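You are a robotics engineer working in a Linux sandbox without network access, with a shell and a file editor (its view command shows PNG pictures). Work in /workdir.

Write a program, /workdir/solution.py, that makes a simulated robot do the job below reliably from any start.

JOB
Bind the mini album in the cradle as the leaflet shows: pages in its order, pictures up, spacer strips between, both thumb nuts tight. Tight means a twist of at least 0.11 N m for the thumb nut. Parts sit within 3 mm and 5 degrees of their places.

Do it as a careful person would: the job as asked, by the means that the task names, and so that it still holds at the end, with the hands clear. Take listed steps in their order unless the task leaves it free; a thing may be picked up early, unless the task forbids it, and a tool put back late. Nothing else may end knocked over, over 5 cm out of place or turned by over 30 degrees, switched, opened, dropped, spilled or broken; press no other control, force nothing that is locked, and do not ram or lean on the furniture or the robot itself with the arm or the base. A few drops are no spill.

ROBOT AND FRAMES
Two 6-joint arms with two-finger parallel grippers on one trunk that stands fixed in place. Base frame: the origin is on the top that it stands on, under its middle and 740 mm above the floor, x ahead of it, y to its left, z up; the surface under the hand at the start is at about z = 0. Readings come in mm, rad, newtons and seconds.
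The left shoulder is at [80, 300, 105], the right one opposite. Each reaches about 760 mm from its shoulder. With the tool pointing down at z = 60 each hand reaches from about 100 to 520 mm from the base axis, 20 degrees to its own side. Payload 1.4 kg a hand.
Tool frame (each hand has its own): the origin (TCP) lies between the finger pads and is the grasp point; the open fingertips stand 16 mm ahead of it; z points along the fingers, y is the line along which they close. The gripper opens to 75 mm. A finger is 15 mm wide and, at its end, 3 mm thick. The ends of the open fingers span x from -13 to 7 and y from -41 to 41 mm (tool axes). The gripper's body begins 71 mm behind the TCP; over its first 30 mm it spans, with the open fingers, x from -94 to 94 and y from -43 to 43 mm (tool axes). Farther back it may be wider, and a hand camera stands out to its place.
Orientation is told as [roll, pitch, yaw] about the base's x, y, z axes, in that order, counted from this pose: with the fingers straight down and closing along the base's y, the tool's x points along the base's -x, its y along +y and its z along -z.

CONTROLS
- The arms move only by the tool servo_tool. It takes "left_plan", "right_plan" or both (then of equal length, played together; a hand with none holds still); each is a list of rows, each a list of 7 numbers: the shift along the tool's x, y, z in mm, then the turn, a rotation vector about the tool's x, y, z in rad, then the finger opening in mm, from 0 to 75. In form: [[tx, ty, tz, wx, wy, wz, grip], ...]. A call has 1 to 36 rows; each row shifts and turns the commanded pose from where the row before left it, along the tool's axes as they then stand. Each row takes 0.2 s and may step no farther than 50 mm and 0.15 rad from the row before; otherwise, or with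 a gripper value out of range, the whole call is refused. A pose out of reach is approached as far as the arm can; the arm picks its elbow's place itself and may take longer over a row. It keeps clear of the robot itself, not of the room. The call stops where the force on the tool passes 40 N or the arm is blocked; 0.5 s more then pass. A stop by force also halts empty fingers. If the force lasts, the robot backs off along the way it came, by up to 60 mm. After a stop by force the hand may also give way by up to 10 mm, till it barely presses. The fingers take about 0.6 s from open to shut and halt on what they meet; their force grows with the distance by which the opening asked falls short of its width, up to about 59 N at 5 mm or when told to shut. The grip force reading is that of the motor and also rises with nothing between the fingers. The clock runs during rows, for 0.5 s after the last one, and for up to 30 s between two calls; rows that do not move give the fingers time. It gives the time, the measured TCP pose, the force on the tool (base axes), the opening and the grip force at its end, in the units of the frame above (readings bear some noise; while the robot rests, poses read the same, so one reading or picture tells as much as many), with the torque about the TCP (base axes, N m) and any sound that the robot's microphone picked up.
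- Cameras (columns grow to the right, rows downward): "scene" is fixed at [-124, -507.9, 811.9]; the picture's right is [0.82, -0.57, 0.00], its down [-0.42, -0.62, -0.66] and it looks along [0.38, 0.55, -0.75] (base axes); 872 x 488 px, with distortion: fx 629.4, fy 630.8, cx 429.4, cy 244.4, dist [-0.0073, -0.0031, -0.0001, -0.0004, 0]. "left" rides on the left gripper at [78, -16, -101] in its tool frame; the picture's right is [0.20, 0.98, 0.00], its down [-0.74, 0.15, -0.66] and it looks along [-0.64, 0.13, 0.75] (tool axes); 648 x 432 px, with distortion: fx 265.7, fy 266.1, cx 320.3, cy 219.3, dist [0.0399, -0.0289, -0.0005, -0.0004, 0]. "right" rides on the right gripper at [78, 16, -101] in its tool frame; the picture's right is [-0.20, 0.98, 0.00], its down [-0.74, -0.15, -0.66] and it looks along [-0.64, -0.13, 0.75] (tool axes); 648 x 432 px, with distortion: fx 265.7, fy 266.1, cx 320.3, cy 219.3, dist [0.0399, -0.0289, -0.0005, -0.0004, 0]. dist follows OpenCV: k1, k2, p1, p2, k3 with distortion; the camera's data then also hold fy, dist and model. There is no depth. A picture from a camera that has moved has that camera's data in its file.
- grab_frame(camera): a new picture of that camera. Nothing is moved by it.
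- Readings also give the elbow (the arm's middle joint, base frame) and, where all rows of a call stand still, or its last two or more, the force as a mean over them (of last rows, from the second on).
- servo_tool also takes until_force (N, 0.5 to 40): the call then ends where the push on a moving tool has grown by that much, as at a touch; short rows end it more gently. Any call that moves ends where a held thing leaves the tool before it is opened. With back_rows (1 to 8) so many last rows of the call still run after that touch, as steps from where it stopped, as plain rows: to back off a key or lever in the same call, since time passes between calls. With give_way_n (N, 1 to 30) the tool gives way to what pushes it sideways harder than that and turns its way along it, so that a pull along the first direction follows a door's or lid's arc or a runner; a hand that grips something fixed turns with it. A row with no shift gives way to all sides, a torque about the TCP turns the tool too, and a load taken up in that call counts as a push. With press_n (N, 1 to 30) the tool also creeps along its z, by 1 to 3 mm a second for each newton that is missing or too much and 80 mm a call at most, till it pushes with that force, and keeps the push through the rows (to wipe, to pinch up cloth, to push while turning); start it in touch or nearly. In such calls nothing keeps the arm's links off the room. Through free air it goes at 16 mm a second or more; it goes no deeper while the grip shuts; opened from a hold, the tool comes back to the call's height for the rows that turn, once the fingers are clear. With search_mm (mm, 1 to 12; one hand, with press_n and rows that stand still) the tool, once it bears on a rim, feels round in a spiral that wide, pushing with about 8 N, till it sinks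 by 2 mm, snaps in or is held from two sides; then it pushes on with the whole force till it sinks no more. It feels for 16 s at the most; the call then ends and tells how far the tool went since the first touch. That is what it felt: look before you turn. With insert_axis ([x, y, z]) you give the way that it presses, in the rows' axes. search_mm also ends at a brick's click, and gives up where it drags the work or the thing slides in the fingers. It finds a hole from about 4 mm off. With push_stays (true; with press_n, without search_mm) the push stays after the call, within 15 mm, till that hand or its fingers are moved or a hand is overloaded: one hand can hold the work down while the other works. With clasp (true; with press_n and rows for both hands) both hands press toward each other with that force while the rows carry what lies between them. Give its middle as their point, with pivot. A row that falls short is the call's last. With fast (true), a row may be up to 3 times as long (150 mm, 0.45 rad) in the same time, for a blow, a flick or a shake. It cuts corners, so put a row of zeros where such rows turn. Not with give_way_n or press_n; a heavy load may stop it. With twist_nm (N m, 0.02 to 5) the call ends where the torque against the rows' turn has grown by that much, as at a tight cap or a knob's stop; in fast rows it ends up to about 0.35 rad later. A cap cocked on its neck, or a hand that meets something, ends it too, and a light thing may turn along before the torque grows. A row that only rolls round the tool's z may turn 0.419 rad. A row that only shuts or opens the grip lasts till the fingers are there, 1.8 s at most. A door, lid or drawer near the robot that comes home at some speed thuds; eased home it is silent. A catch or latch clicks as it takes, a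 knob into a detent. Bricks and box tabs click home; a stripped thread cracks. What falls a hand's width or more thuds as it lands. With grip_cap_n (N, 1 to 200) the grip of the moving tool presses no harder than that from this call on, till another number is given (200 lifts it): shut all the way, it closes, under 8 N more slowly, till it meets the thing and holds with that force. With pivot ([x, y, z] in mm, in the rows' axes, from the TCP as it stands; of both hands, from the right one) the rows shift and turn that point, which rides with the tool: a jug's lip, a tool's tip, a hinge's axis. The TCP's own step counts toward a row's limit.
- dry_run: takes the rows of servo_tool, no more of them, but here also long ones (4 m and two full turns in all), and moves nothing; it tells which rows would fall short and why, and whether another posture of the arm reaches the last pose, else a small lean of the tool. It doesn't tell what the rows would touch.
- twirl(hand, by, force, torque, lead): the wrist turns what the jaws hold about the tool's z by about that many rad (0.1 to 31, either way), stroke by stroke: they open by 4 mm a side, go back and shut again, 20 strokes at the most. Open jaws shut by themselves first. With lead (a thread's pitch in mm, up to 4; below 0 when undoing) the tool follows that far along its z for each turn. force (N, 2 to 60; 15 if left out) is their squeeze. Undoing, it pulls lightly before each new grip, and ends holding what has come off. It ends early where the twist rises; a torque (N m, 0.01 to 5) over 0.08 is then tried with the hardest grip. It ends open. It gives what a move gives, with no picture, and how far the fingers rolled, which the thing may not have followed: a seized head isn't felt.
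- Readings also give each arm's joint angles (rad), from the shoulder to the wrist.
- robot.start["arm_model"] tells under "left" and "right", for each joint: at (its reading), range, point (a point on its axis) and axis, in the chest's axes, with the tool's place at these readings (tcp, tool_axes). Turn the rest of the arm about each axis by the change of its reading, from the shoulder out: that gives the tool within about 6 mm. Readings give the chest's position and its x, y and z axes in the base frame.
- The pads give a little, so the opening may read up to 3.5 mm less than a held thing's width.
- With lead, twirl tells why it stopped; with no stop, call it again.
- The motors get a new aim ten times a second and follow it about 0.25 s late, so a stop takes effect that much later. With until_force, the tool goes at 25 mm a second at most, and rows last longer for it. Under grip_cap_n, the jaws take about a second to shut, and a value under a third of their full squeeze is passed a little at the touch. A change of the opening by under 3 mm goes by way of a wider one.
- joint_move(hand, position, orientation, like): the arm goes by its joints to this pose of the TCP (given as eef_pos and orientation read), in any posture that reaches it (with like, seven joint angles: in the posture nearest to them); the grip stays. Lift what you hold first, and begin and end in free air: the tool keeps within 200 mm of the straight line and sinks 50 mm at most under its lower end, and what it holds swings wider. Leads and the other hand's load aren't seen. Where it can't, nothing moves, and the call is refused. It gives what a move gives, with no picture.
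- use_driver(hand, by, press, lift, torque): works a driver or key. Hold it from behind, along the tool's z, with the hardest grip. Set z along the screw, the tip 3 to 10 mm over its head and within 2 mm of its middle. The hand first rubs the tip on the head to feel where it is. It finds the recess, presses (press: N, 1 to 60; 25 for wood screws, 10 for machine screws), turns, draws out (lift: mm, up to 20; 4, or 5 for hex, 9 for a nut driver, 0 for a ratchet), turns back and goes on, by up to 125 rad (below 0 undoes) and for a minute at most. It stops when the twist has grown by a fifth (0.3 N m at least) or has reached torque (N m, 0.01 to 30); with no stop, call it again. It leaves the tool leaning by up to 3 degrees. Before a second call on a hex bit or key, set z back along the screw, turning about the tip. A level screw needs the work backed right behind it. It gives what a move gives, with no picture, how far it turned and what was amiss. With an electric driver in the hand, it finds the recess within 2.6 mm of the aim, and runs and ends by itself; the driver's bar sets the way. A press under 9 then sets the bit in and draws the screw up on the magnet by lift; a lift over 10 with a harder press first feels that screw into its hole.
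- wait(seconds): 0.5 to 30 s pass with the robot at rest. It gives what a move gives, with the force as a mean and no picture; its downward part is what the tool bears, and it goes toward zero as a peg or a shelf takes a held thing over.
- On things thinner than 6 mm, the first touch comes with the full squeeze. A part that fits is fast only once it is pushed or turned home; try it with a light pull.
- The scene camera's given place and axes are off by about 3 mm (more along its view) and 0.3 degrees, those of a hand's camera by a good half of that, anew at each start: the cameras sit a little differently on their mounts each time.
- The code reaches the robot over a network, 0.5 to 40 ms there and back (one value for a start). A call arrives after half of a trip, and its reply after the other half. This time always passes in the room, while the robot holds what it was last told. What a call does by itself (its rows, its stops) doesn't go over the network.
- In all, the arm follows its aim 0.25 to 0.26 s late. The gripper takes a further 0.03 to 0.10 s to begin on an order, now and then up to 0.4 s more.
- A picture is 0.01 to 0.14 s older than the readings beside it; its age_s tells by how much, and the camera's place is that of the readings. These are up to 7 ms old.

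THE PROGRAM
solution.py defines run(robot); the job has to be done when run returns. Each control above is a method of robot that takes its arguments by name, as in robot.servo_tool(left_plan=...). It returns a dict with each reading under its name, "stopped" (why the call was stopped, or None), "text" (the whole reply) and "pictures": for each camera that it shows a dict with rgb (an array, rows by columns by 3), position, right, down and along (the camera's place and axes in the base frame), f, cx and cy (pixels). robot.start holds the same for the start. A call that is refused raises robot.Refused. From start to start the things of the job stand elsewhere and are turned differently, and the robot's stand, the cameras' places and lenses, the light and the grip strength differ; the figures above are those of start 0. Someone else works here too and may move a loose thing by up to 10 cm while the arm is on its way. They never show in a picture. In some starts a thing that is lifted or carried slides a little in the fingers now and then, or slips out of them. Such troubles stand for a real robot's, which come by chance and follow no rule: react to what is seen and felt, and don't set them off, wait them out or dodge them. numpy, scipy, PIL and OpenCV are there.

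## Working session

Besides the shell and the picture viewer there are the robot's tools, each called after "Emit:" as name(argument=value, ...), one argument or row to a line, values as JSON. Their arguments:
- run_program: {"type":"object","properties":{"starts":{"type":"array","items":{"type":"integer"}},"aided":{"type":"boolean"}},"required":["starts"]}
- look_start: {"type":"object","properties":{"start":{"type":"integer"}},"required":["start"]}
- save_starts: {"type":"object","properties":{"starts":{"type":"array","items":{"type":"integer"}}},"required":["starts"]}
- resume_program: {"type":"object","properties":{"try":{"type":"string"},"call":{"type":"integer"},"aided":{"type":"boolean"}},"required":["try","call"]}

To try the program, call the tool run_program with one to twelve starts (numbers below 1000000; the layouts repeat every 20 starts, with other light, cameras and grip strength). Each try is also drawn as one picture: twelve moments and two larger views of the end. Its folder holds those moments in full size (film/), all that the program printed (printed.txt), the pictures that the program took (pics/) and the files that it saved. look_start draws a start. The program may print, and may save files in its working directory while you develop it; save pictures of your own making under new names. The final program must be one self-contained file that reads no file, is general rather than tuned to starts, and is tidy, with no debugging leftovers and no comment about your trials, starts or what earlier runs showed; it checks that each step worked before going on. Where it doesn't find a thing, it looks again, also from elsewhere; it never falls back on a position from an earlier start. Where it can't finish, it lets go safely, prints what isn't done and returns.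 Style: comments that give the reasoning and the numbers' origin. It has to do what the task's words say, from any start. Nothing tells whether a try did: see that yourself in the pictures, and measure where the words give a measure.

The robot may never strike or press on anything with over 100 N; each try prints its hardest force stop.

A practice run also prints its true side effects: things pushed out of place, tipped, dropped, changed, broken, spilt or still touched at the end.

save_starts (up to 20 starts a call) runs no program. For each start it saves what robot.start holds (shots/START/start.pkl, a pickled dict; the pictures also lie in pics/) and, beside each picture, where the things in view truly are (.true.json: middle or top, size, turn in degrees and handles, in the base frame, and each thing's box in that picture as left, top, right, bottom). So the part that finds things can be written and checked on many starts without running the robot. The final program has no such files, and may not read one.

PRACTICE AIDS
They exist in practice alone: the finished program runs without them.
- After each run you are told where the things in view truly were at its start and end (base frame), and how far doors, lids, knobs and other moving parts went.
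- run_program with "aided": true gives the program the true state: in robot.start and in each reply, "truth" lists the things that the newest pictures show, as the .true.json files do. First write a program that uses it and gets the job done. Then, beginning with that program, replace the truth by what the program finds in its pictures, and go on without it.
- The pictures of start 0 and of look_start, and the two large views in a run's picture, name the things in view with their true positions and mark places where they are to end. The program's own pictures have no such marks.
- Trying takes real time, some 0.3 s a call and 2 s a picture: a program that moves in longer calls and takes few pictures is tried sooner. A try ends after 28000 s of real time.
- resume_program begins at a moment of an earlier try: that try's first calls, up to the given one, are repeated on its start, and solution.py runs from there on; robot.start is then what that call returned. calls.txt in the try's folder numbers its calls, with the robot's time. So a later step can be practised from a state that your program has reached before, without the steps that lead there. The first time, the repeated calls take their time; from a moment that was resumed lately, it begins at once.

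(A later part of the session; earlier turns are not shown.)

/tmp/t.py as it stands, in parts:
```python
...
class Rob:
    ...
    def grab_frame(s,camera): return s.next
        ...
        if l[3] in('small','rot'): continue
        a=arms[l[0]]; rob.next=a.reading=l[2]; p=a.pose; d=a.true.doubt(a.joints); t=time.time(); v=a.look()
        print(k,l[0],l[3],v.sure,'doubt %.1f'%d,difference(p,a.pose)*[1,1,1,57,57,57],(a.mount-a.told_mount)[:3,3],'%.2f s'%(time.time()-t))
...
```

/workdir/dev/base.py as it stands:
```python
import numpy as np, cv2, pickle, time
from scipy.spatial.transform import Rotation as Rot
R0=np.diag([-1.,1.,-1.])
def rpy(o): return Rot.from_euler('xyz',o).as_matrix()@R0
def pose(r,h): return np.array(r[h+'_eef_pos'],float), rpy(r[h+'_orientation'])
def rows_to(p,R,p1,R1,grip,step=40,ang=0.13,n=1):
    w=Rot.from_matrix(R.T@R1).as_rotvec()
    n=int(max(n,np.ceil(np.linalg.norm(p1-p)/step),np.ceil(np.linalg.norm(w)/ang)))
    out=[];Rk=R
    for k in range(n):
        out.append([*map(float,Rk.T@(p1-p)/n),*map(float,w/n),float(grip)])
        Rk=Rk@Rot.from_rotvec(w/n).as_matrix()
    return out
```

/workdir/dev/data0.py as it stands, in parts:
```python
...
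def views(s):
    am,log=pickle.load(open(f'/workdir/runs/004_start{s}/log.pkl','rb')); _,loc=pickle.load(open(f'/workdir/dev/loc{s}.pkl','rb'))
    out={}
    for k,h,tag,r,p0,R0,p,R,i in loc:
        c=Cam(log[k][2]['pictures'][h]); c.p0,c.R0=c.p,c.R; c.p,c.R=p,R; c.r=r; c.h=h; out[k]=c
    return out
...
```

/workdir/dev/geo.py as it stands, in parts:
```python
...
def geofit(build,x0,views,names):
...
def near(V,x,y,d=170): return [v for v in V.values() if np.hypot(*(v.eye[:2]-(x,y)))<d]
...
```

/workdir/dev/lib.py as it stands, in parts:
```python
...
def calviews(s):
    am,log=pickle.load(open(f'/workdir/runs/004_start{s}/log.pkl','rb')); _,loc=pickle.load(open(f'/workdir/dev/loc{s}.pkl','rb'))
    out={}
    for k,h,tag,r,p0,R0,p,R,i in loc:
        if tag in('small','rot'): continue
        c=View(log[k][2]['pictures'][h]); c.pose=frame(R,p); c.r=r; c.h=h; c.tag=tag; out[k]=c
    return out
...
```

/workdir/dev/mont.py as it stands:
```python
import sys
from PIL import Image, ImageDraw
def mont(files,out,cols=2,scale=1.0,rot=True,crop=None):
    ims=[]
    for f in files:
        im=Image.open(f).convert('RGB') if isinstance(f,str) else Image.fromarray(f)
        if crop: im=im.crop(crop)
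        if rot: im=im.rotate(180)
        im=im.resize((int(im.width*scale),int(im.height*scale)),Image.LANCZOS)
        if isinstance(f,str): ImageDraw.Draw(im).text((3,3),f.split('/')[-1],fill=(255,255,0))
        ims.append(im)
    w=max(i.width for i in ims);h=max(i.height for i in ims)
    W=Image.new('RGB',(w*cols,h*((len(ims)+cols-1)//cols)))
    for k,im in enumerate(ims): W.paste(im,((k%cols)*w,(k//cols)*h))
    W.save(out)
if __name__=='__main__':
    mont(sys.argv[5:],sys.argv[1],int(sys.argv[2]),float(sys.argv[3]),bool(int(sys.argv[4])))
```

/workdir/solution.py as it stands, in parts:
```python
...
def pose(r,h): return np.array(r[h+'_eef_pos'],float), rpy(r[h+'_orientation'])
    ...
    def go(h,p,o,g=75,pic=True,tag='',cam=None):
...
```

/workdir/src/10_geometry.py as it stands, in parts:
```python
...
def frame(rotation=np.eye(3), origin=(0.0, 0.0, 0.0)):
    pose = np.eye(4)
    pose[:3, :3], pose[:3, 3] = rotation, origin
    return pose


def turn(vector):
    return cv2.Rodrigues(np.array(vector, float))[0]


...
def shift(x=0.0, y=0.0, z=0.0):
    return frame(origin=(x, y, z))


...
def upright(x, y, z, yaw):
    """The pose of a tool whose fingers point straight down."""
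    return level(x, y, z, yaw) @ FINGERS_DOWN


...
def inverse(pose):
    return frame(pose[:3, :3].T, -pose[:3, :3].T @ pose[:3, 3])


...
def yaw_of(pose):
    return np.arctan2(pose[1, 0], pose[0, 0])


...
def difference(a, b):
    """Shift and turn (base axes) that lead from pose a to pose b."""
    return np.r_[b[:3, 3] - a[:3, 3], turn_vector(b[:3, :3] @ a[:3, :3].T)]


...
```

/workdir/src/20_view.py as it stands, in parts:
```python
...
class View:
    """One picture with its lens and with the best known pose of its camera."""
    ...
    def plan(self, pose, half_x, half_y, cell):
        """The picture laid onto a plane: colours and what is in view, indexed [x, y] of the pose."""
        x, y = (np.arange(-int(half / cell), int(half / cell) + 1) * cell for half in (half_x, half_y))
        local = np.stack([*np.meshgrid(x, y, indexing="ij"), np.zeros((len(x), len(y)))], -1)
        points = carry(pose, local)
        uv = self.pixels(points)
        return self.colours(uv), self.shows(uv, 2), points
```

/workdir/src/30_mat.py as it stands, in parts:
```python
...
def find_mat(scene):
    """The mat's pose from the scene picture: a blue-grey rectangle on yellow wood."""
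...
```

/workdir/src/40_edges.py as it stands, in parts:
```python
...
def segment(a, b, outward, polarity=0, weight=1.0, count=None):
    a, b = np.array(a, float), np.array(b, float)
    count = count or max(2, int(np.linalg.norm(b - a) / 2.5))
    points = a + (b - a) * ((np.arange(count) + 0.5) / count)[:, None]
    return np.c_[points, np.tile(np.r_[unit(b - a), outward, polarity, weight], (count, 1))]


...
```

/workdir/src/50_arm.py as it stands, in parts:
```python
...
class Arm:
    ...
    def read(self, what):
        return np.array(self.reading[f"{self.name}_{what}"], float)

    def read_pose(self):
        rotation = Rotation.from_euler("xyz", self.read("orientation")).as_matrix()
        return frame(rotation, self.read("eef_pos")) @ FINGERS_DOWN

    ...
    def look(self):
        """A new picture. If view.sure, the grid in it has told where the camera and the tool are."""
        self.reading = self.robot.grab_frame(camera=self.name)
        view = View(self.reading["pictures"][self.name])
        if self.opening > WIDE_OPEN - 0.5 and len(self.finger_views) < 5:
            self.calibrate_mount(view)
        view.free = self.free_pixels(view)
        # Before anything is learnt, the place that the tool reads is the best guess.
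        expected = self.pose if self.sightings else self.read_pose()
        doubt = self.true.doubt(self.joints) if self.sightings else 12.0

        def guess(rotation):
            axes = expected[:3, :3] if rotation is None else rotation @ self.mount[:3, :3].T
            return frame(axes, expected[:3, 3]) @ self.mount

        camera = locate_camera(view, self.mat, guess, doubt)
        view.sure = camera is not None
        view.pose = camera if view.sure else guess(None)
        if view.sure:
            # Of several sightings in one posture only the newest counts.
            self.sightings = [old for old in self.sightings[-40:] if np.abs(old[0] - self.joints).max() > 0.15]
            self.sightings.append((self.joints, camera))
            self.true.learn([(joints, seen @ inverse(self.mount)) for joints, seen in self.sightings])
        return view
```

View /tmp/a.png

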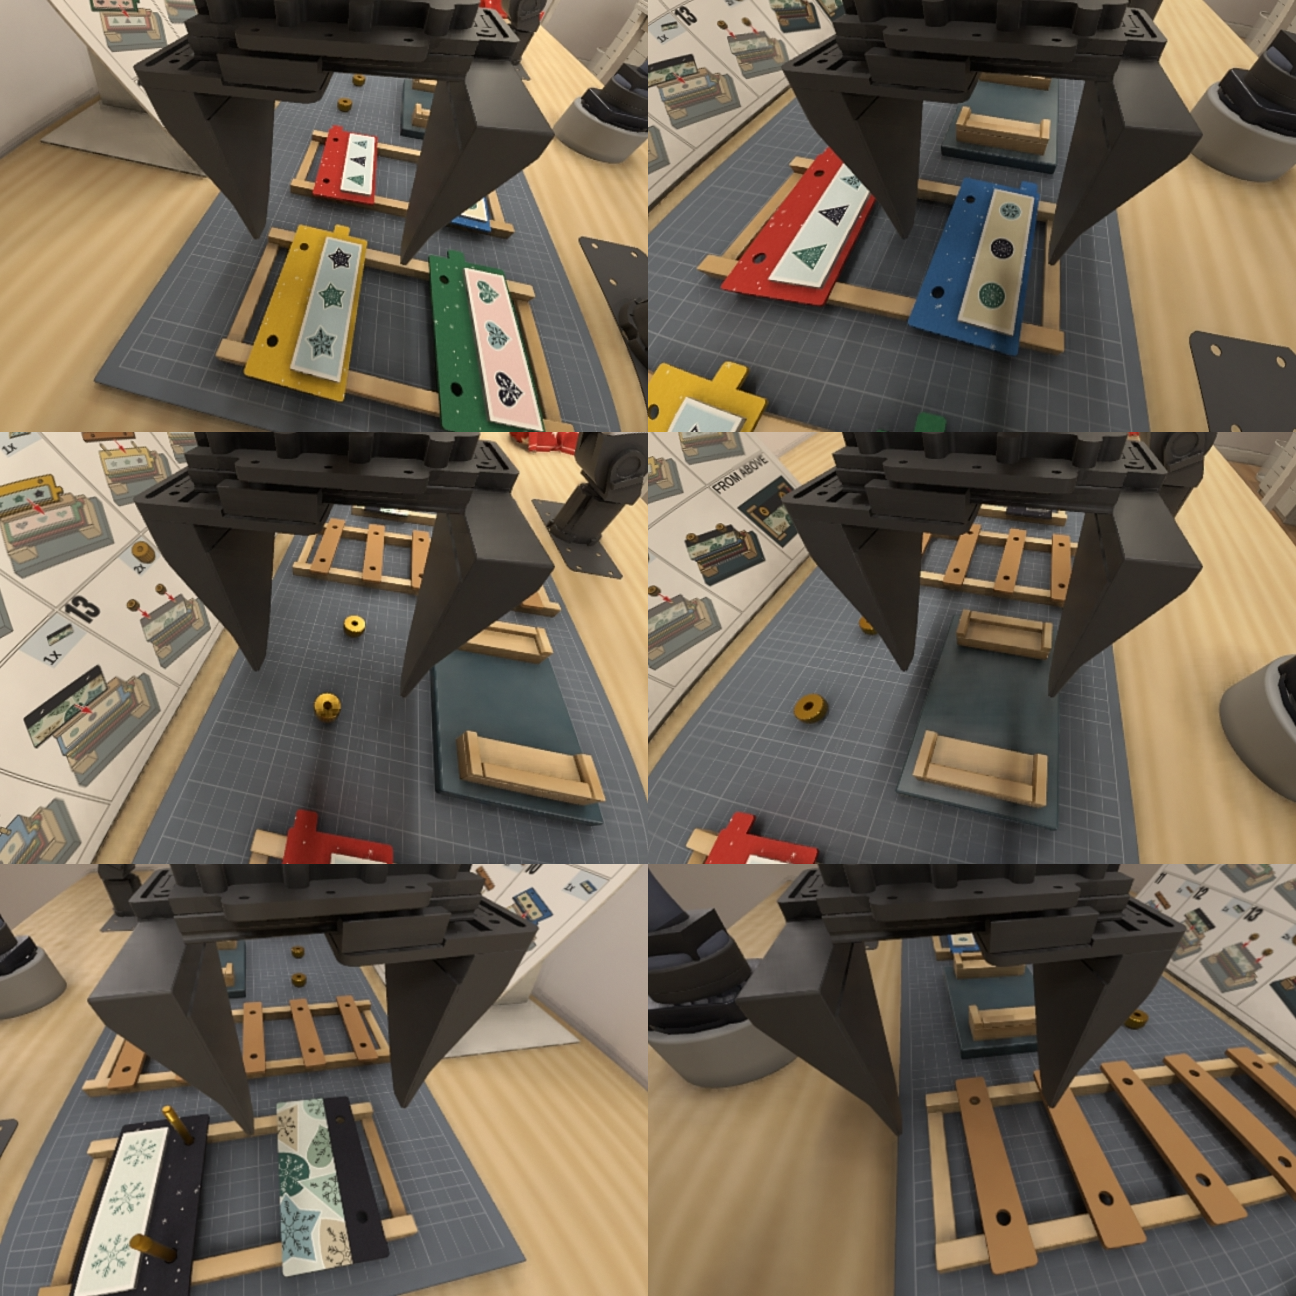

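```bash
cd /workdir; cat > /tmp/u.py <<'E'
import sys,time; sys.path.insert(0,'/workdir/dev')
from lib import *
from base import pose as rpose
am,log=pickle.load(open(f'/workdir/runs/004_start0/log.pkl','rb'))
g=log[3][2]; print(g.keys(), g['text']); print({k:v for k,v in g['pictures']['left'].items() if k!='rgb'}); print(log[3][1]['text'])
for l in log[:20]:
    p,R=rpose(l[1],l[0]); print((inverse(frame(R,p))@View(l[2]['pictures'][l[0]]).told)[:3,3])
E
python /tmp/u.py
```

```text
dict_keys(['stopped', 'text', 'taken', 'pictures']) taken
{'position': array([209.6, 409.9, 164.3]), 'right': array([0.98, 0.2 , 0.  ]), 'down': array([ 0.15, -0.74,  0.66]), 'along': array([ 0.13, -0.64, -0.75]), 'f': 265.7, 'cx': 320.3, 'cy': 219.3, 'fy': 266.1, 'dist': array([ 0.04, -0.03, -0.  , -0.  ,  0.  ]), 'model': 'radial', 'age_s': 0.034}
clock: 5.7
left_eef_pos: [225.0, 331.5, 62.6]
left_orientation: [0.0, -0.004, -1.574]
left_contact_force: [2.3, -0.4, 1.6]
left_moment: [0.03, 0.04, 0.01]
left_opening: 75.0
left_finger_force: 0.0
left_joint angles: [0.075, -0.4, 0.0, 2.391, 1.15, 1.567, -1.499]
left_elbow: [-23.7, 305.8, 346.5]
right_eef_pos: [397.0, -297.4, 131.6]
right_orientation: [0.004, 0.002, -0.005]
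right_contact_force: [-0.2, 0.4, 0.5]
right_moment: [-0.01, -0.01, 0.0]
right_opening: 75.0
right_finger_force: 0.1
right_joint angles: [0.005, 0.433, 0.0, 1.271, 1.44, 1.567, 0.01]
right_elbow: [191.5, -298.8, 348.1]
left joints allow a turn about the tool's z of: [0.524, -4.014]
chest position: [-0.1, 0.1, 105.0]
chest axes: [[1.0, 0.0, 0.0], [0.0, 1.0, 0.0], [0.0, 0.0, 1.0]]
[  78.44  -15.49 -101.87]
[  78.34  -15.67 -101.8 ]
[  78.44  -15.55 -101.71]
[  77.94  -15.65 -102.01]
[  78.44  -15.65 -101.81]
[  78.24  -15.76 -102.08]
[  78.17  -15.62 -101.9 ]
[  78.31  -15.36 -101.85]
[  78.04  -15.15 -102.34]
[  77.95  -15.65 -101.62]
[  78.35  -15.76 -101.64]
[  78.36  -15.87 -101.74]
[  78.3   -15.32 -101.75]
[  78.33  -15.77 -102.18]
[  78.16  -15.41 -101.95]
[  78.16  -15.41 -101.85]
[  78.33  -15.67 -101.94]
[  78.17  -15.78 -101.89]
[  78.31  -15.52 -101.73]
[  78.3   -15.53 -101.89]
```

```bash
cd /workdir; python - <<'E'
s=open('src/50_arm.py').read()
s=s.replace('''        self.reading = self.robot.grab_frame(camera=self.name)
        view = View(self.reading["pictures"][self.name])''','''        view = View(self.robot.grab_frame(camera=self.name)["pictures"][self.name])''')
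open('src/50_arm.py','w').write(s)
E
sed -i 's/rob.next=a.reading=l\[2\]/rob.next=l[2]; a.reading=l[1]/' /tmp/t.py; python /tmp/t.py
```

```text
dict_keys(['stopped', 'text', 'clock', 'left_eef_pos', 'left_orientation', 'left_contact_force', 'left_moment', 'left_opening', 'left_finger_force', 'left_joint angles', 'left_elbow', 'right_eef_pos', 'right_orientation', 'right_contact_force', 'right_moment', 'right_opening', 'right_finger_force', 'right_joint angles', 'right_elbow', 'chest position', 'chest axes', 'pictures', 'arm_model'])
[286.69  16.14   8.  ] -0.004003139647361642
left True [-2.57 -4.61  0.58] [ 2.81 -0.3  -0.86]
right True [-4.5  -4.12 -0.11] [-2.5  -0.63  0.41]
0 left hi True doubt 3.8 [ 0.89 -0.56 -0.5   0.16  0.21  0.1 ] [ 2.86 -0.34 -0.94] 0.11 s
1 left lo True doubt 2.2 [ 0.31  0.27  0.27 -0.12 -0.06  0.09] [ 2.88 -0.36 -0.97] 0.07 s
2 left hi True doubt 3.0 [ 0.27  1.05 -1.38 -0.01 -0.    0.03] [ 2.86 -0.38 -0.95] 0.09 s
3 left lo True doubt 1.9 [-0.23 -0.02  0.05 -0.    0.02  0.  ] [ 2.85 -0.39 -0.98] 0.10 s
4 left hi True doubt 2.7 [ 0.27 -0.29 -0.26 -0.12  0.06 -0.34] [ 2.85 -0.39 -0.98] 0.07 s
5 left lo True doubt 1.9 [-0.2   0.71  0.2   0.06  0.1   0.17] [ 2.85 -0.39 -0.98] 0.07 s
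6 left hi True doubt 1.8 [ 0.27  0.5   0.08  0.07 -0.06  0.28] [ 2.85 -0.39 -0.98] 0.06 s
7 left lo True doubt 1.6 [-0.21 -0.79  0.52 -0.01  0.04 -0.21] [ 2.85 -0.39 -0.98] 0.06 s
8 left hi True doubt 2.2 [ 0.1   0.29 -1.05 -0.04 -0.09 -0.13] [ 2.85 -0.39 -0.98] 0.06 s
9 left lo True doubt 1.7 [-0.7   0.12 -0.54  0.2   0.22 -0.09] [ 2.85 -0.39 -0.98] 0.07 s
10 left hi True doubt 1.9 [ 1.   -0.52 -0.24 -0.11 -0.13  0.02] [ 2.85 -0.39 -0.98] 0.06 s
11 left lo True doubt 1.7 [-0.42  0.09  0.75  0.06 -0.03 -0.05] [ 2.85 -0.39 -0.98] 0.07 s
42 left yaw True doubt 1.7 [-0.65  0.84 -0.86  0.26  0.09  0.37] [ 2.85 -0.39 -0.98] 0.06 s
43 left yaw True doubt 1.6 [ 0.43 -0.98  0.62 -0.15 -0.06 -0.43] [ 2.85 -0.39 -0.98] 0.07 s
44 left yaw True doubt 1.5 [ 0.32  0.67 -0.61  0.05 -0.13  0.07] [ 2.85 -0.39 -0.98] 0.07 s
45 left yaw True doubt 1.4 [-0.47  0.1  -0.11  0.08  0.07 -0.12] [ 2.85 -0.39 -0.98] 0.06 s
46 left yaw True doubt 1.4 [ 0.27  0.45  0.45 -0.02 -0.07  0.17] [ 2.85 -0.39 -0.98] 0.06 s
47 left grip True doubt 1.4 [ 0.08 -0.14  0.57 -0.08 -0.05 -0.04] [ 2.85 -0.39 -0.98] 0.06 s
48 left grip True doubt 1.4 [ 0.09 -0.01 -0.64  0.04  0.05  0.  ] [ 2.85 -0.39 -0.98] 0.07 s
49 left grip True doubt 1.4 [-0.25  0.2  -0.27  0.04  0.05  0.05] [ 2.85 -0.39 -0.98] 0.07 s
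50 right hi True doubt 4.0 [-0.36 -0.94  0.82  0.17  0.2  -0.4 ] [-2.5  -0.65  0.36] 0.11 s
51 right lo True doubt 2.1 [ 0.11  0.16  0.29 -0.01 -0.06  0.01] [-2.49 -0.65  0.36] 0.08 s
52 right hi True doubt 2.6 [ 0.89  1.14 -0.   -0.06 -0.21  0.11] [-2.49 -0.65  0.36] 0.08 s
53 right hi True doubt 3.0 [-0.04 -0.04 -0.57 -0.1   0.13  0.09] [-2.46 -0.67  0.36] 0.12 s
54 right lo True doubt 1.9 [-0.03  0.14  0.15 -0.   -0.   -0.01] [-2.46 -0.67  0.36] 0.05 s
55 right hi True doubt 1.6 [ 0.09  0.45  0.06  0.13 -0.17 -0.01] [-2.46 -0.67  0.36] 0.06 s
56 right lo True doubt 1.6 [ 0.15 -1.    0.01 -0.09  0.1  -0.12] [-2.46 -0.67  0.36] 0.06 s
57 right hi True doubt 1.7 [-0.08 -0.24  0.19 -0.05 -0.06 -0.06] [-2.46 -0.67  0.36] 0.06 s
58 right lo True doubt 1.6 [-0.2   0.23 -0.36 -0.09  0.1   0.19] [-2.46 -0.67  0.36] 0.06 s
59 right hi True doubt 2.1 [-0.34  0.59  0.11  0.07 -0.04  0.07] [-2.46 -0.67  0.36] 0.06 s
60 right lo True doubt 1.6 [-0.14  0.39  0.07 -0.05  0.04  0.04] [-2.46 -0.67  0.36] 0.06 s
61 right hi True doubt 1.7 [ 0.1  -0.57 -0.98 -0.09  0.02  0.05] [-2.46 -0.67  0.36] 0.06 s
62 right lo True doubt 1.5 [-0.39  0.3   0.87  0.01 -0.    0.02] [-2.46 -0.67  0.36] 0.06 s
93 right yaw True doubt 1.6 [ 1.14 -0.63  0.31  0.24  0.09 -0.35] [-2.46 -0.67  0.36] 0.06 s
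94 right yaw True doubt 1.5 [-1.2   1.01  0.01 -0.06 -0.06  0.39] [-2.46 -0.67  0.36] 0.06 s
95 right yaw True doubt 1.4 [ 0.49 -0.19  0.07 -0.18 -0.24 -0.04] [-2.46 -0.67  0.36] 0.06 s
96 right yaw True doubt 1.3 [ 0.62 -0.13 -0.01 -0.03  0.07  0.05] [-2.46 -0.67  0.36] 0.06 s
97 right yaw True doubt 1.4 [ 0.18 -0.84 -0.26 -0.17  0.07 -0.04] [-2.46 -0.67  0.36] 0.06 s
98 right grip True doubt 1.4 [-0.79  0.58  0.02 -0.01  0.04 -0.18] [-2.46 -0.67  0.36] 0.06 s
99 right grip True doubt 1.3 [-0.03 -0.16 -0.09 -0.01  0.01  0.08] [-2.46 -0.67  0.36] 0.07 s
100 right grip True doubt 1.3 [-0.42  0.33 -0.01 -0.    0.    0.07] [-2.46 -0.67  0.36] 0.06 s
[ 0.18  0.39  0.07  4.95 -0.36 -0.37 21.2  -2.31 -4.27 -0.   -1.12 -0.18  0.45  0.41]
[  0.04   0.4    0.07  -3.03   0.48  -0.87 -14.92  -2.74   1.82   0.02  -1.06   0.04   0.45   0.31]
[284.22  19.64   8.  ] -0.001465268326721693
left True [-4.67 -1.34 -0.12] [-2.28  1.02  2.85]
right True [-6.63  0.88  0.32] [ 1.45  1.11 -0.44]
0 left hi True doubt 3.9 [-0.6  -2.33  0.91  0.03 -0.2  -0.05] [-2.29  1.    2.88] 0.09 s
1 left lo True doubt 2.2 [-0.09  0.76 -0.1  -0.08 -0.05  0.06] [-2.28  0.98  2.87] 0.07 s
2 left hi True doubt 3.0 [ 0.03  1.46 -0.13  0.05 -0.06  0.2 ] [-2.29  0.99  2.93] 0.07 s
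3 left lo True doubt 1.9 [-0.03  0.31  0.1  -0.03  0.   -0.04] [-2.31  0.97  2.93] 0.08 s
4 left hi True doubt 2.7 [-1.4  -0.68 -1.67 -0.05  0.52 -0.21] [-2.31  0.97  2.93] 0.10 s
5 left lo True doubt 1.9 [0.2  0.38 0.28 0.09 0.07 0.19] [-2.31  0.97  2.93] 0.05 s
6 left hi True doubt 1.6 [-0.11 -0.04  0.12  0.02 -0.04  0.05] [-2.31  0.97  2.93] 0.06 s
7 left lo True doubt 1.6 [-0.24 -0.3   0.09  0.    0.   -0.12] [-2.31  0.97  2.93] 0.06 s
8 left hi True doubt 2.1 [-0.24 -0.03 -0.08 -0.11 -0.02 -0.1 ] [-2.31  0.97  2.93] 0.05 s
9 left lo True doubt 1.7 [ 0.64  1.42 -0.09  0.15  0.02  0.22] [-2.31  0.97  2.93] 0.06 s
10 left hi True doubt 1.8 [-1.08 -0.89 -0.73  0.1   0.1  -0.28] [-2.31  0.97  2.93] 0.05 s
11 left lo True doubt 1.6 [ 0.13 -0.49  0.66 -0.13 -0.08 -0.03] [-2.31  0.97  2.93] 0.05 s
42 left yaw True doubt 1.7 [ 0.84  1.33 -0.08  0.04  0.04  0.31] [-2.31  0.97  2.93] 0.05 s
43 left yaw True doubt 1.5 [-0.47 -1.02  0.08 -0.08 -0.09 -0.25] [-2.31  0.97  2.93] 0.05 s
44 left yaw True doubt 1.5 [-0.3   0.33 -0.57  0.26  0.03  0.01] [-2.31  0.97  2.93] 0.06 s
45 left yaw True doubt 1.4 [ 1.01  0.37  0.41 -0.05 -0.16 -0.04] [-2.31  0.97  2.93] 0.06 s
46 left yaw True doubt 1.4 [-0.11  0.31  0.01 -0.09  0.16  0.02] [-2.31  0.97  2.93] 0.06 s
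47 left grip True doubt 1.4 [-0.15 -0.37 -0.17 -0.01  0.04  0.12] [-2.31  0.97  2.93] 0.06 s
48 left grip True doubt 1.4 [-0.17  0.46  0.02  0.11  0.04 -0.03] [-2.31  0.97  2.93] 0.06 s
49 left grip True doubt 1.4 [-0.27 -0.26  0.03  0.01 -0.02 -0.17] [-2.31  0.97  2.93] 0.06 s
50 right hi True doubt 4.0 [-0.47 -2.14  0.92  0.27  0.33 -0.57] [ 1.45  1.08 -0.52] 0.10 s
51 right lo True doubt 2.2 [-0.05  0.79  0.36 -0.09 -0.02  0.24] [ 1.44  1.06 -0.55] 0.07 s
52 right hi True doubt 2.6 [ 1.13  1.05 -0.87 -0.05 -0.2   0.07] [ 1.45  1.04 -0.58] 0.07 s
53 right hi True doubt 3.0 [-1.3  -1.16 -1.66 -0.57  0.36  0.1 ] [ 1.46  1.03 -0.57] 0.11 s
54 right lo True doubt 1.9 [-0.02  0.64  0.89  0.1  -0.2   0.01] [ 1.46  1.03 -0.57] 0.05 s
55 right hi True doubt 1.6 [ 0.51 -0.22 -0.26  0.12 -0.11 -0.11] [ 1.46  1.03 -0.57] 0.06 s
56 right lo True doubt 1.6 [-0.22 -0.38 -0.03 -0.11  0.12  0.01] [ 1.46  1.03 -0.57] 0.06 s
57 right hi True doubt 1.7 [-0.02 -0.17  0.14  0.03 -0.1  -0.05] [ 1.46  1.03 -0.57] 0.06 s
58 right lo True doubt 1.6 [0.1  0.52 0.33 0.08 0.06 0.06] [ 1.46  1.03 -0.57] 0.06 s
59 right hi True doubt 2.1 [ 0.14  0.13 -1.01 -0.03 -0.02  0.13] [ 1.46  1.03 -0.57] 0.06 s
60 right lo True doubt 1.6 [-0.43  0.27  0.2  -0.1   0.09  0.  ] [ 1.46  1.03 -0.57] 0.06 s
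61 right hi True doubt 1.7 [-0.27 -0.16 -0.19 -0.03  0.02  0.04] [ 1.46  1.03 -0.57] 0.06 s
62 right lo True doubt 1.5 [ 0.25 -0.16  0.09 -0.01 -0.01 -0.08] [ 1.46  1.03 -0.57] 0.06 s
93 right yaw True doubt 1.6 [ 0.79 -0.49  0.34  0.03  0.13 -0.15] [ 1.46  1.03 -0.57] 0.06 s
94 right yaw True doubt 1.5 [-0.35  0.53  0.19  0.07 -0.06  0.15] [ 1.46  1.03 -0.57] 0.06 s
95 right yaw True doubt 1.4 [-0.1  -0.23 -1.27 -0.29 -0.19 -0.06] [ 1.46  1.03 -0.57] 0.06 s
96 right yaw True doubt 1.3 [-0.3   0.24  0.44 -0.07 -0.06  0.24] [ 1.46  1.03 -0.57] 0.06 s
97 right yaw True doubt 1.4 [ 1.25 -0.47  0.71  0.   -0.07 -0.09] [ 1.46  1.03 -0.57] 0.06 s
98 right grip True doubt 1.4 [-1.07  0.61 -0.49 -0.03  0.02 -0.23] [ 1.46  1.03 -0.57] 0.06 s
99 right grip True doubt 1.3 [ 0.13 -0.    0.36  0.04 -0.05  0.18] [ 1.46  1.03 -0.57] 0.07 s
100 right grip True doubt 1.3 [-0.16 -0.25 -0.11 -0.07  0.06 -0.01] [ 1.46  1.03 -0.57] 0.07 s
[ -0.08   0.3    0.33  -3.66  -1.09  -0.71 -17.39   0.2    2.2    0.23  -1.09   0.08   0.43   0.3 ]
[ -0.04   0.57   0.32  -3.29  -0.87   2.96 -17.38  -3.75   1.61  -0.09  -1.39  -0.04   0.4    0.12]
```

View /tmp/a.png

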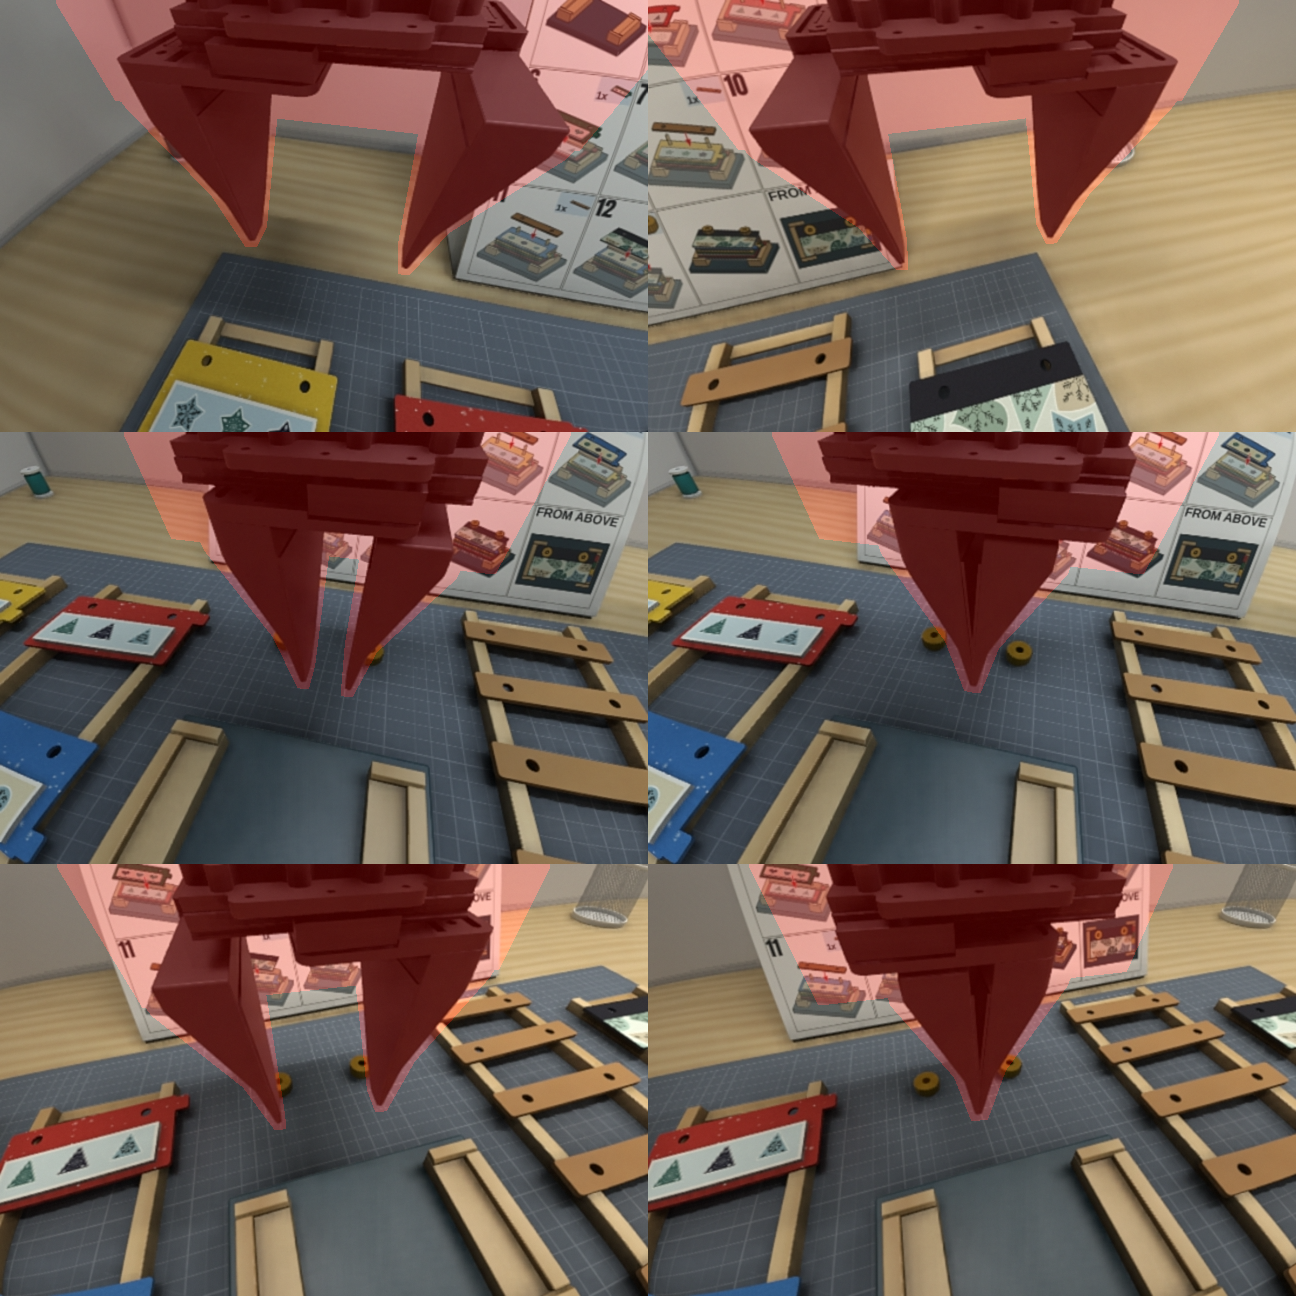

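```bash
cd /workdir; cat > /tmp/u.py <<'E'
import sys; sys.path.insert(0,'/workdir/dev')
from geo import *
for s in (0,18):
    V=calviews(s)
    for y in (335,185,-145,-295):
        x0,x1=(180,380) if y!=-145 else (160,420)
        if y!=-145:
            b=lambda x,e: np.vstack([segment((x[0],y-28,x[2]),(x[0],y+28,x[2]),(-1,0,0),-1,1,20),segment((x[1],y-28,x[2]),(x[1],y+28,x[2]),(1,0,0),-1,1,20)])
            for a in ((177,185,18),(375,383,18)):
                try: geofit(b,a,near(V,a[0],y,200),'x0 x1 z')
                except Exception as e: print(e)
V=calviews(0)
ims=[]
for k,c in((1,(335,335)),(3,(225,335)),(54,(200,-145)),(58,(390,-145))):
    im,_,_=V[k].plan(shift(*c,20),80,80,.25); im=(im*1.2).clip(0,255).astype(np.uint8)[::-1,::-1].copy()
    for t in range(0,641,40): cv2.line(im,(0,t),(12,t),(255,0,0))
    ims.append(im)
mont(ims,'/tmp/a.png',2,rot=False)
E
python /tmp/u.py
```

```text
x0=176.82 x1=186.00 z=16.98 mad 0.16 96
x0=374.01 x1=383.53 z=15.99 mad 0.18 99
x0=176.93 x1=186.16 z=17.45 mad 0.11 127
x0=375.46 x1=384.94 z=11.62 mad 0.08 283
x0=176.51 x1=185.56 z=17.41 mad 0.08 60
x0=375.61 x1=385.11 z=11.32 mad 0.08 123
x0=176.12 x1=185.40 z=15.15 mad 0.12 96
x0=375.29 x1=384.73 z=12.20 mad 0.16 163
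x0=176.56 x1=185.70 z=17.45 mad 0.16 102
x0=372.53 x1=381.02 z=20.18 mad 0.12 165
x0=176.25 x1=185.40 z=17.69 mad 0.08 50
x0=375.25 x1=384.83 z=12.03 mad 0.11 123
```

View /tmp/a.png

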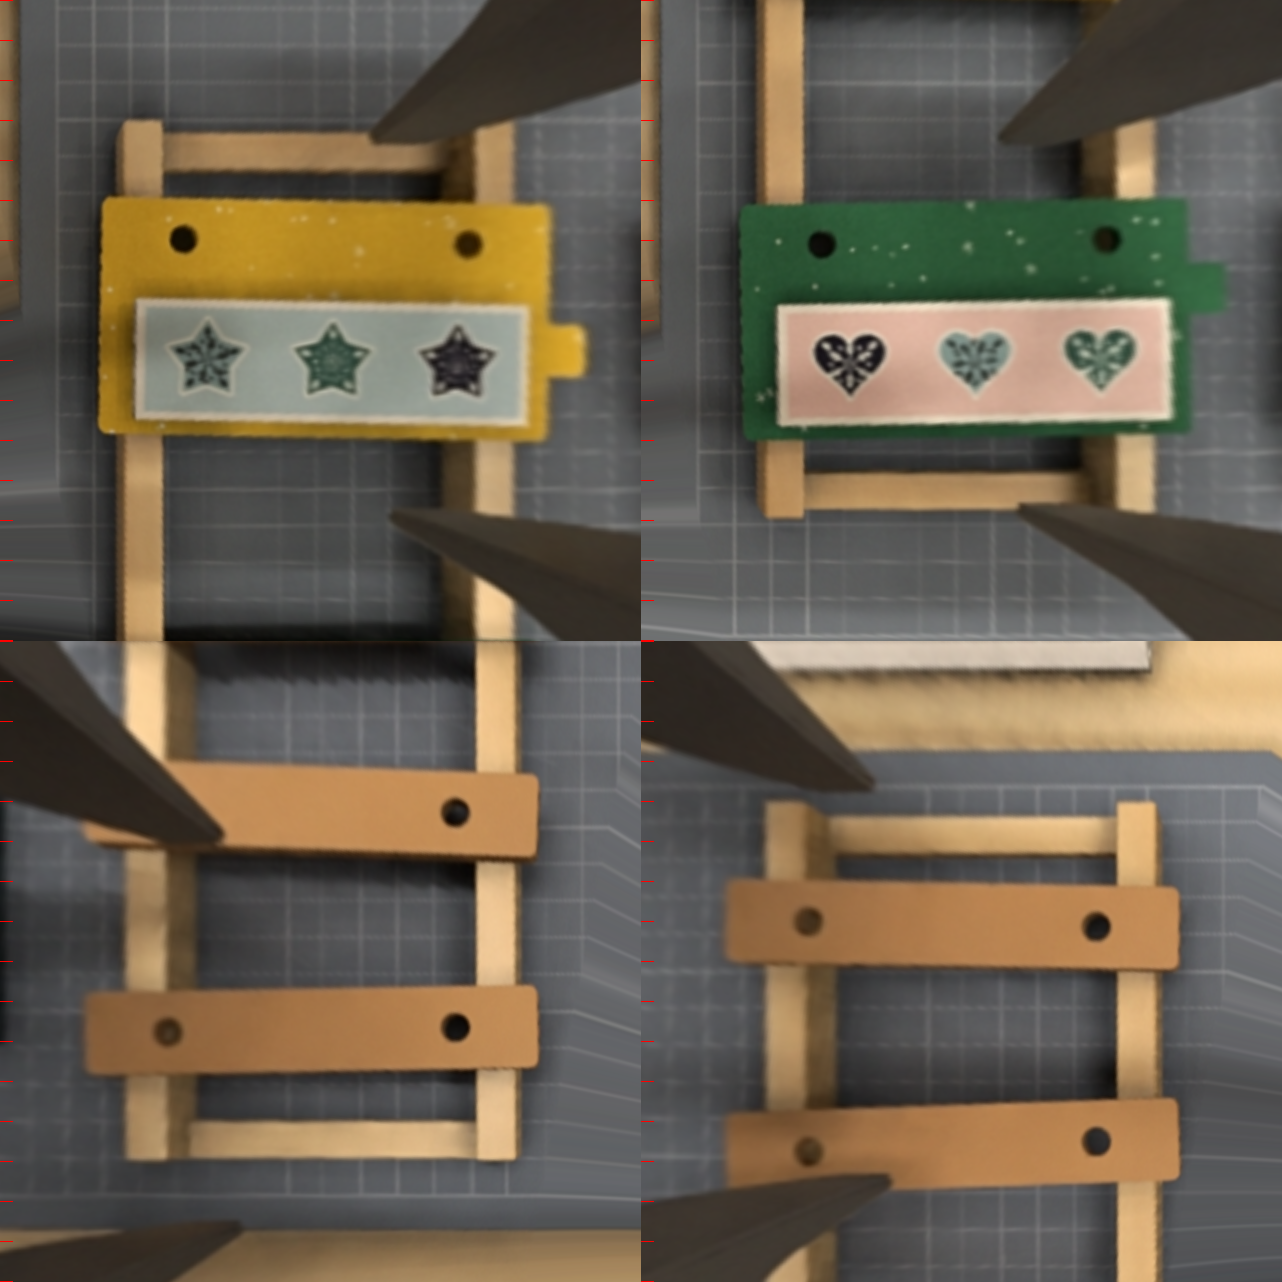

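```bash
cd /workdir; df -h . | tail -1; ls runs/003_start0 runs/003_start0/pics | head -60; cat runs/003_start0/calls.txt | head -30; python - <<'E'
import glob,sys
sys.path.insert(0,'dev')
from mont import mont
f=sorted(glob.glob('runs/003_start0/pics/*.png'))
print(f)
mont(f[3:9],'/tmp/a.png',2)
E
```

```text
/dev/vda        252G  1.8G   80G   3% /
runs/003_start0:
calls.txt
film
film.png
log.pkl
pics
printed.txt
solution.py

runs/003_start0/pics:
000_left.json
000_left.png
000_right.json
000_right.png
000_scene.json
000_scene.png
003_left.json
003_left.png
005_left.json
005_left.png
007_left.json
007_left.png
010_left.json
010_left.png
012_left.json
012_left.png
014_left.json
014_left.png
016_left.json
016_left.png
018_left.json
018_left.png
021_left.json
021_left.png
023_right.json
023_right.png
025_right.json
025_right.png
027_right.json
027_right.png
029_right.json
029_right.png
032_right.json
032_right.png
033_scene.json
033_scene.png
1 1.4 s servo_tool
2 2.9 s servo_tool
3 2.9 s grab_frame
4 3.8 s servo_tool
5 3.8 s grab_frame
6 4.9 s servo_tool
7 4.9 s grab_frame
8 6.6 s servo_tool
9 6.7 s grab_frame
10 7.6 s servo_tool
11 7.6 s grab_frame
12 8.5 s servo_tool
13 8.5 s grab_frame
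14 10.0 s servo_tool
15 10.0 s grab_frame
16 11.1 s servo_tool
17 11.1 s grab_frame
18 12.5 s servo_tool
19 12.5 s grab_frame
20 13.6 s servo_tool
21 13.6 s grab_frame
22 14.5 s servo_tool
23 14.5 s grab_frame
24 16.0 s servo_tool
25 16.0 s grab_frame
26 17.4 s servo_tool
27 17.4 s grab_frame
28 19.1 s servo_tool
29 19.1 s grab_frame
30 19.1 s grab_frame
['runs/003_start0/pics/000_left.png', 'runs/003_start0/pics/000_right.png', 'runs/003_start0/pics/000_scene.png', 'runs/003_start0/pics/003_left.png', 'runs/003_start0/pics/005_left.png', 'runs/003_start0/pics/007_left.png', 'runs/003_start0/pics/010_left.png', 'runs/003_start0/pics/012_left.png', 'runs/003_start0/pics/014_left.png', 'runs/003_start0/pics/016_left.png', 'runs/003_start0/pics/018_left.png', 'runs/003_start0/pics/021_left.png', 'runs/003_start0/pics/023_right.png', 'runs/003_start0/pics/025_right.png', 'runs/003_start0/pics/027_right.png', 'runs/003_start0/pics/029_right.png', 'runs/003_start0/pics/032_right.png', 'runs/003_start0/pics/033_scene.png']
```

View /tmp/a.png

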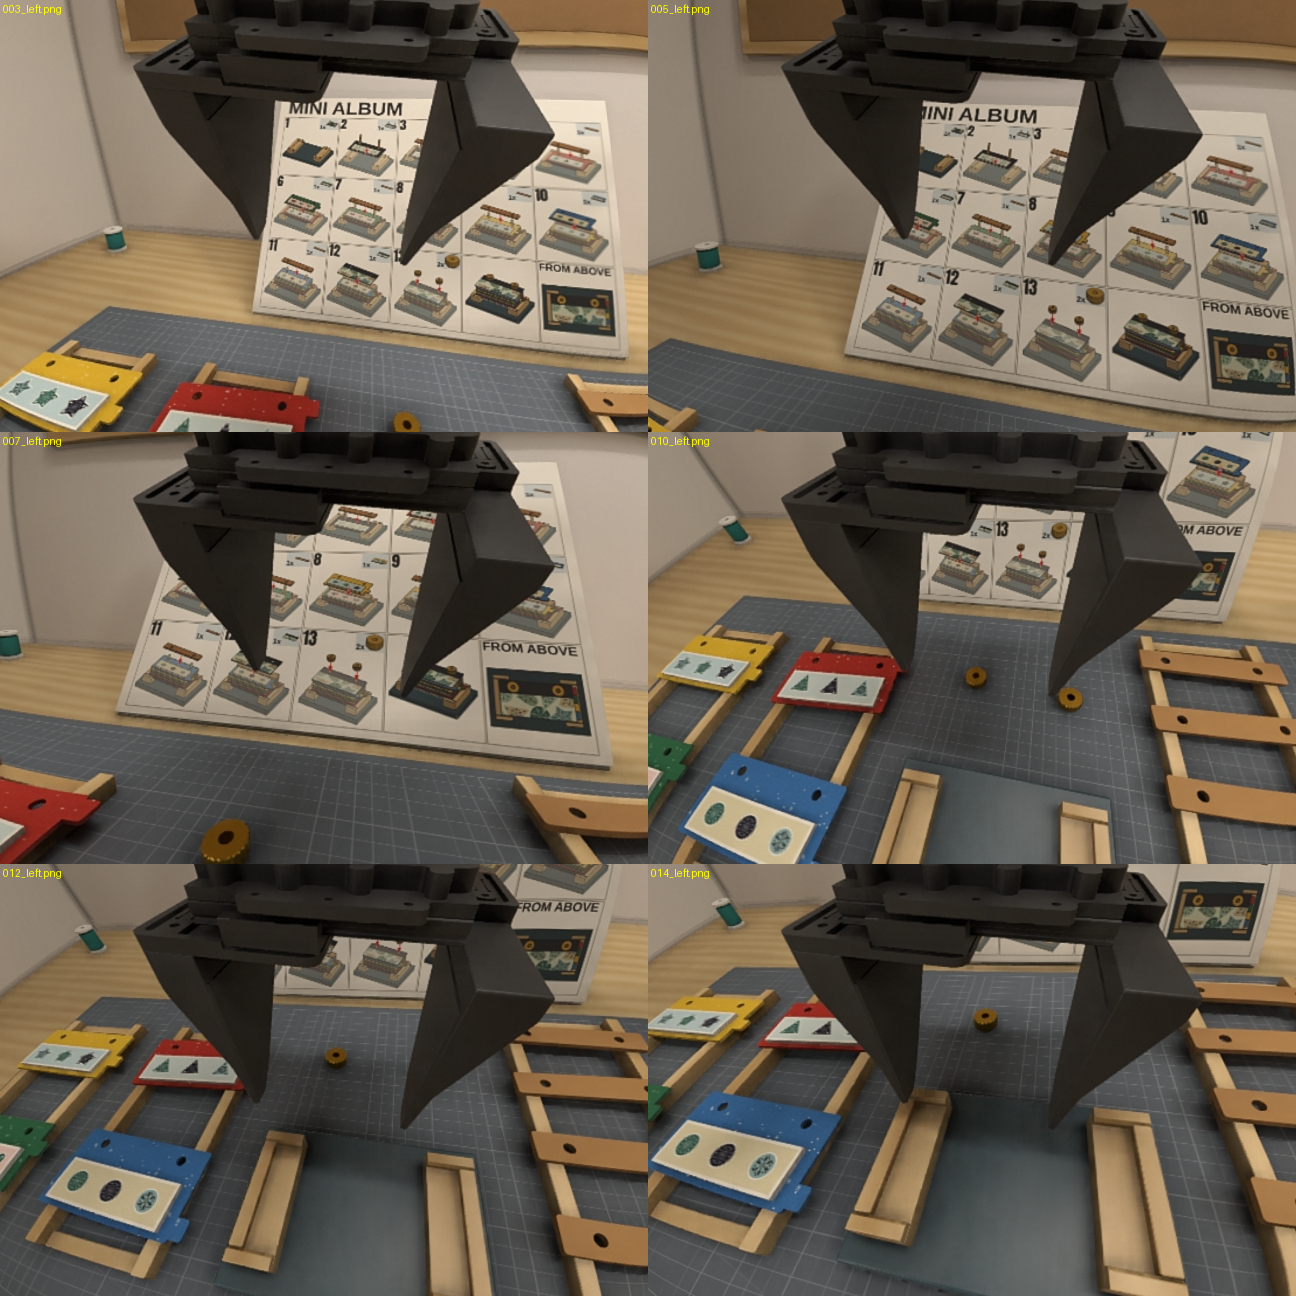

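```bash
cd /workdir; cat > build.py <<'E'
import glob,sys
files=sorted(glob.glob('/workdir/src/[0-9]*.py'))+['/workdir/dev/'+a for a in sys.argv[1:]]
parts=[open(f).read().strip('\n') for f in files]
open('/workdir/solution.py','w').write('\n\n\n'.join(parts)+'\n')
compile(open('/workdir/solution.py').read(),'solution.py','exec'); print('built',len(open('/workdir/solution.py').read().split('\n')),'lines')
E
cat > dev/hooks.py <<'E'
import pickle, time, sys, traceback
np.set_printoptions(precision=2, suppress=True, linewidth=200)
LOG = []
_look = Arm.look
def _logged_look(self, *a, **k):
    view = _look(self, *a, **k)
    f = sys._getframe(1)
    view.index = len(LOG)
    LOG.append(dict(h=self.name, rgb=cv2.imencode('.png', view.rgb.astype(np.uint8))[1], lens=(view.focal, view.centre, view.dist), pose=view.pose, told=view.told,
                    free=np.packbits(view.free), sure=view.sure, mat_colour=view.mat_colour, mount=self.mount, opening=self.opening, tool=self.pose, mat=self.mat,
                    where=f.f_code.co_name + '<' + f.f_back.f_code.co_name, clock=self.reading['clock'], truth=getattr(self.robot, 'last_truth', None)))
    return view
Arm.look = _logged_look
def save_log():
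    pickle.dump(LOG, open('views.pkl', 'wb'))
E
cat > dev/survey0.py <<'E'
def run(robot):
    mat = find_mat(View(robot.start["pictures"]["scene"]))
    left, right = arms = [Arm(robot, n) for n in ("left", "right")]
    left.mat = mat; left.look()
    e = left.pose[:3, 3] - left.read_pose()[:3, 3]
    mat = shift(-e[0], -e[1]) @ mat
    print('mat', mat[:3, 3], yaw_of(mat))
    for arm in arms:
        arm.mat = mat; arm.sightings = []; arm.look()
    for arm in (right, left):
        for offset in (325, 195, 65, -40):
            goal = mat @ upright(0, arm.side * offset, 125, -arm.side * np.pi / 2)
            ok = arm.go(goal); v = arm.look()
            print(arm.name, offset, ok, v.sure, difference(goal, arm.pose) * [1, 1, 1, 57, 57, 57], arm.joints)
        if arm is right:
            arm.go(mat @ upright(10, arm.side * 330, 125, 0))
    left.grip = 0
    for y in (0, 150):
        goal = mat @ frame(turn((0, -0.7, 0)), (100, y, 220)) @ FINGERS_DOWN
        ok = left.go(goal); v = left.look()
        print('leaflet', ok, v.sure, difference(goal, left.pose) * [1, 1, 1, 57, 57, 57], left.joints)
    save_log()
E
python build.py hooks.py survey0.py
cat >> dev/lib.py <<'E'
def loadviews(run):
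    import os
    L=pickle.load(open(f'/workdir/runs/{run}/views.pkl','rb')); out=[]
    for k,d in enumerate(L):
        v=View.__new__(View); v.rgb=cv2.imdecode(d['rgb'],1).astype(np.float32); v.soft=cv2.GaussianBlur(v.rgb,(0,0),.6); v.size=np.array(v.rgb.shape[1::-1])
        v.focal,v.centre,v.dist=d['lens']; v.free=np.unpackbits(d['free']).reshape(v.rgb.shape[:2]); v.index=k
        for a in d:
            if a not in('rgb','lens','free'): setattr(v,a,d[a])
        out.append(v)
    return out
def u8(a,g=1): return (np.asarray(a)*g).clip(0,255).astype(np.uint8)
E
```

```text
built 765 lines
```

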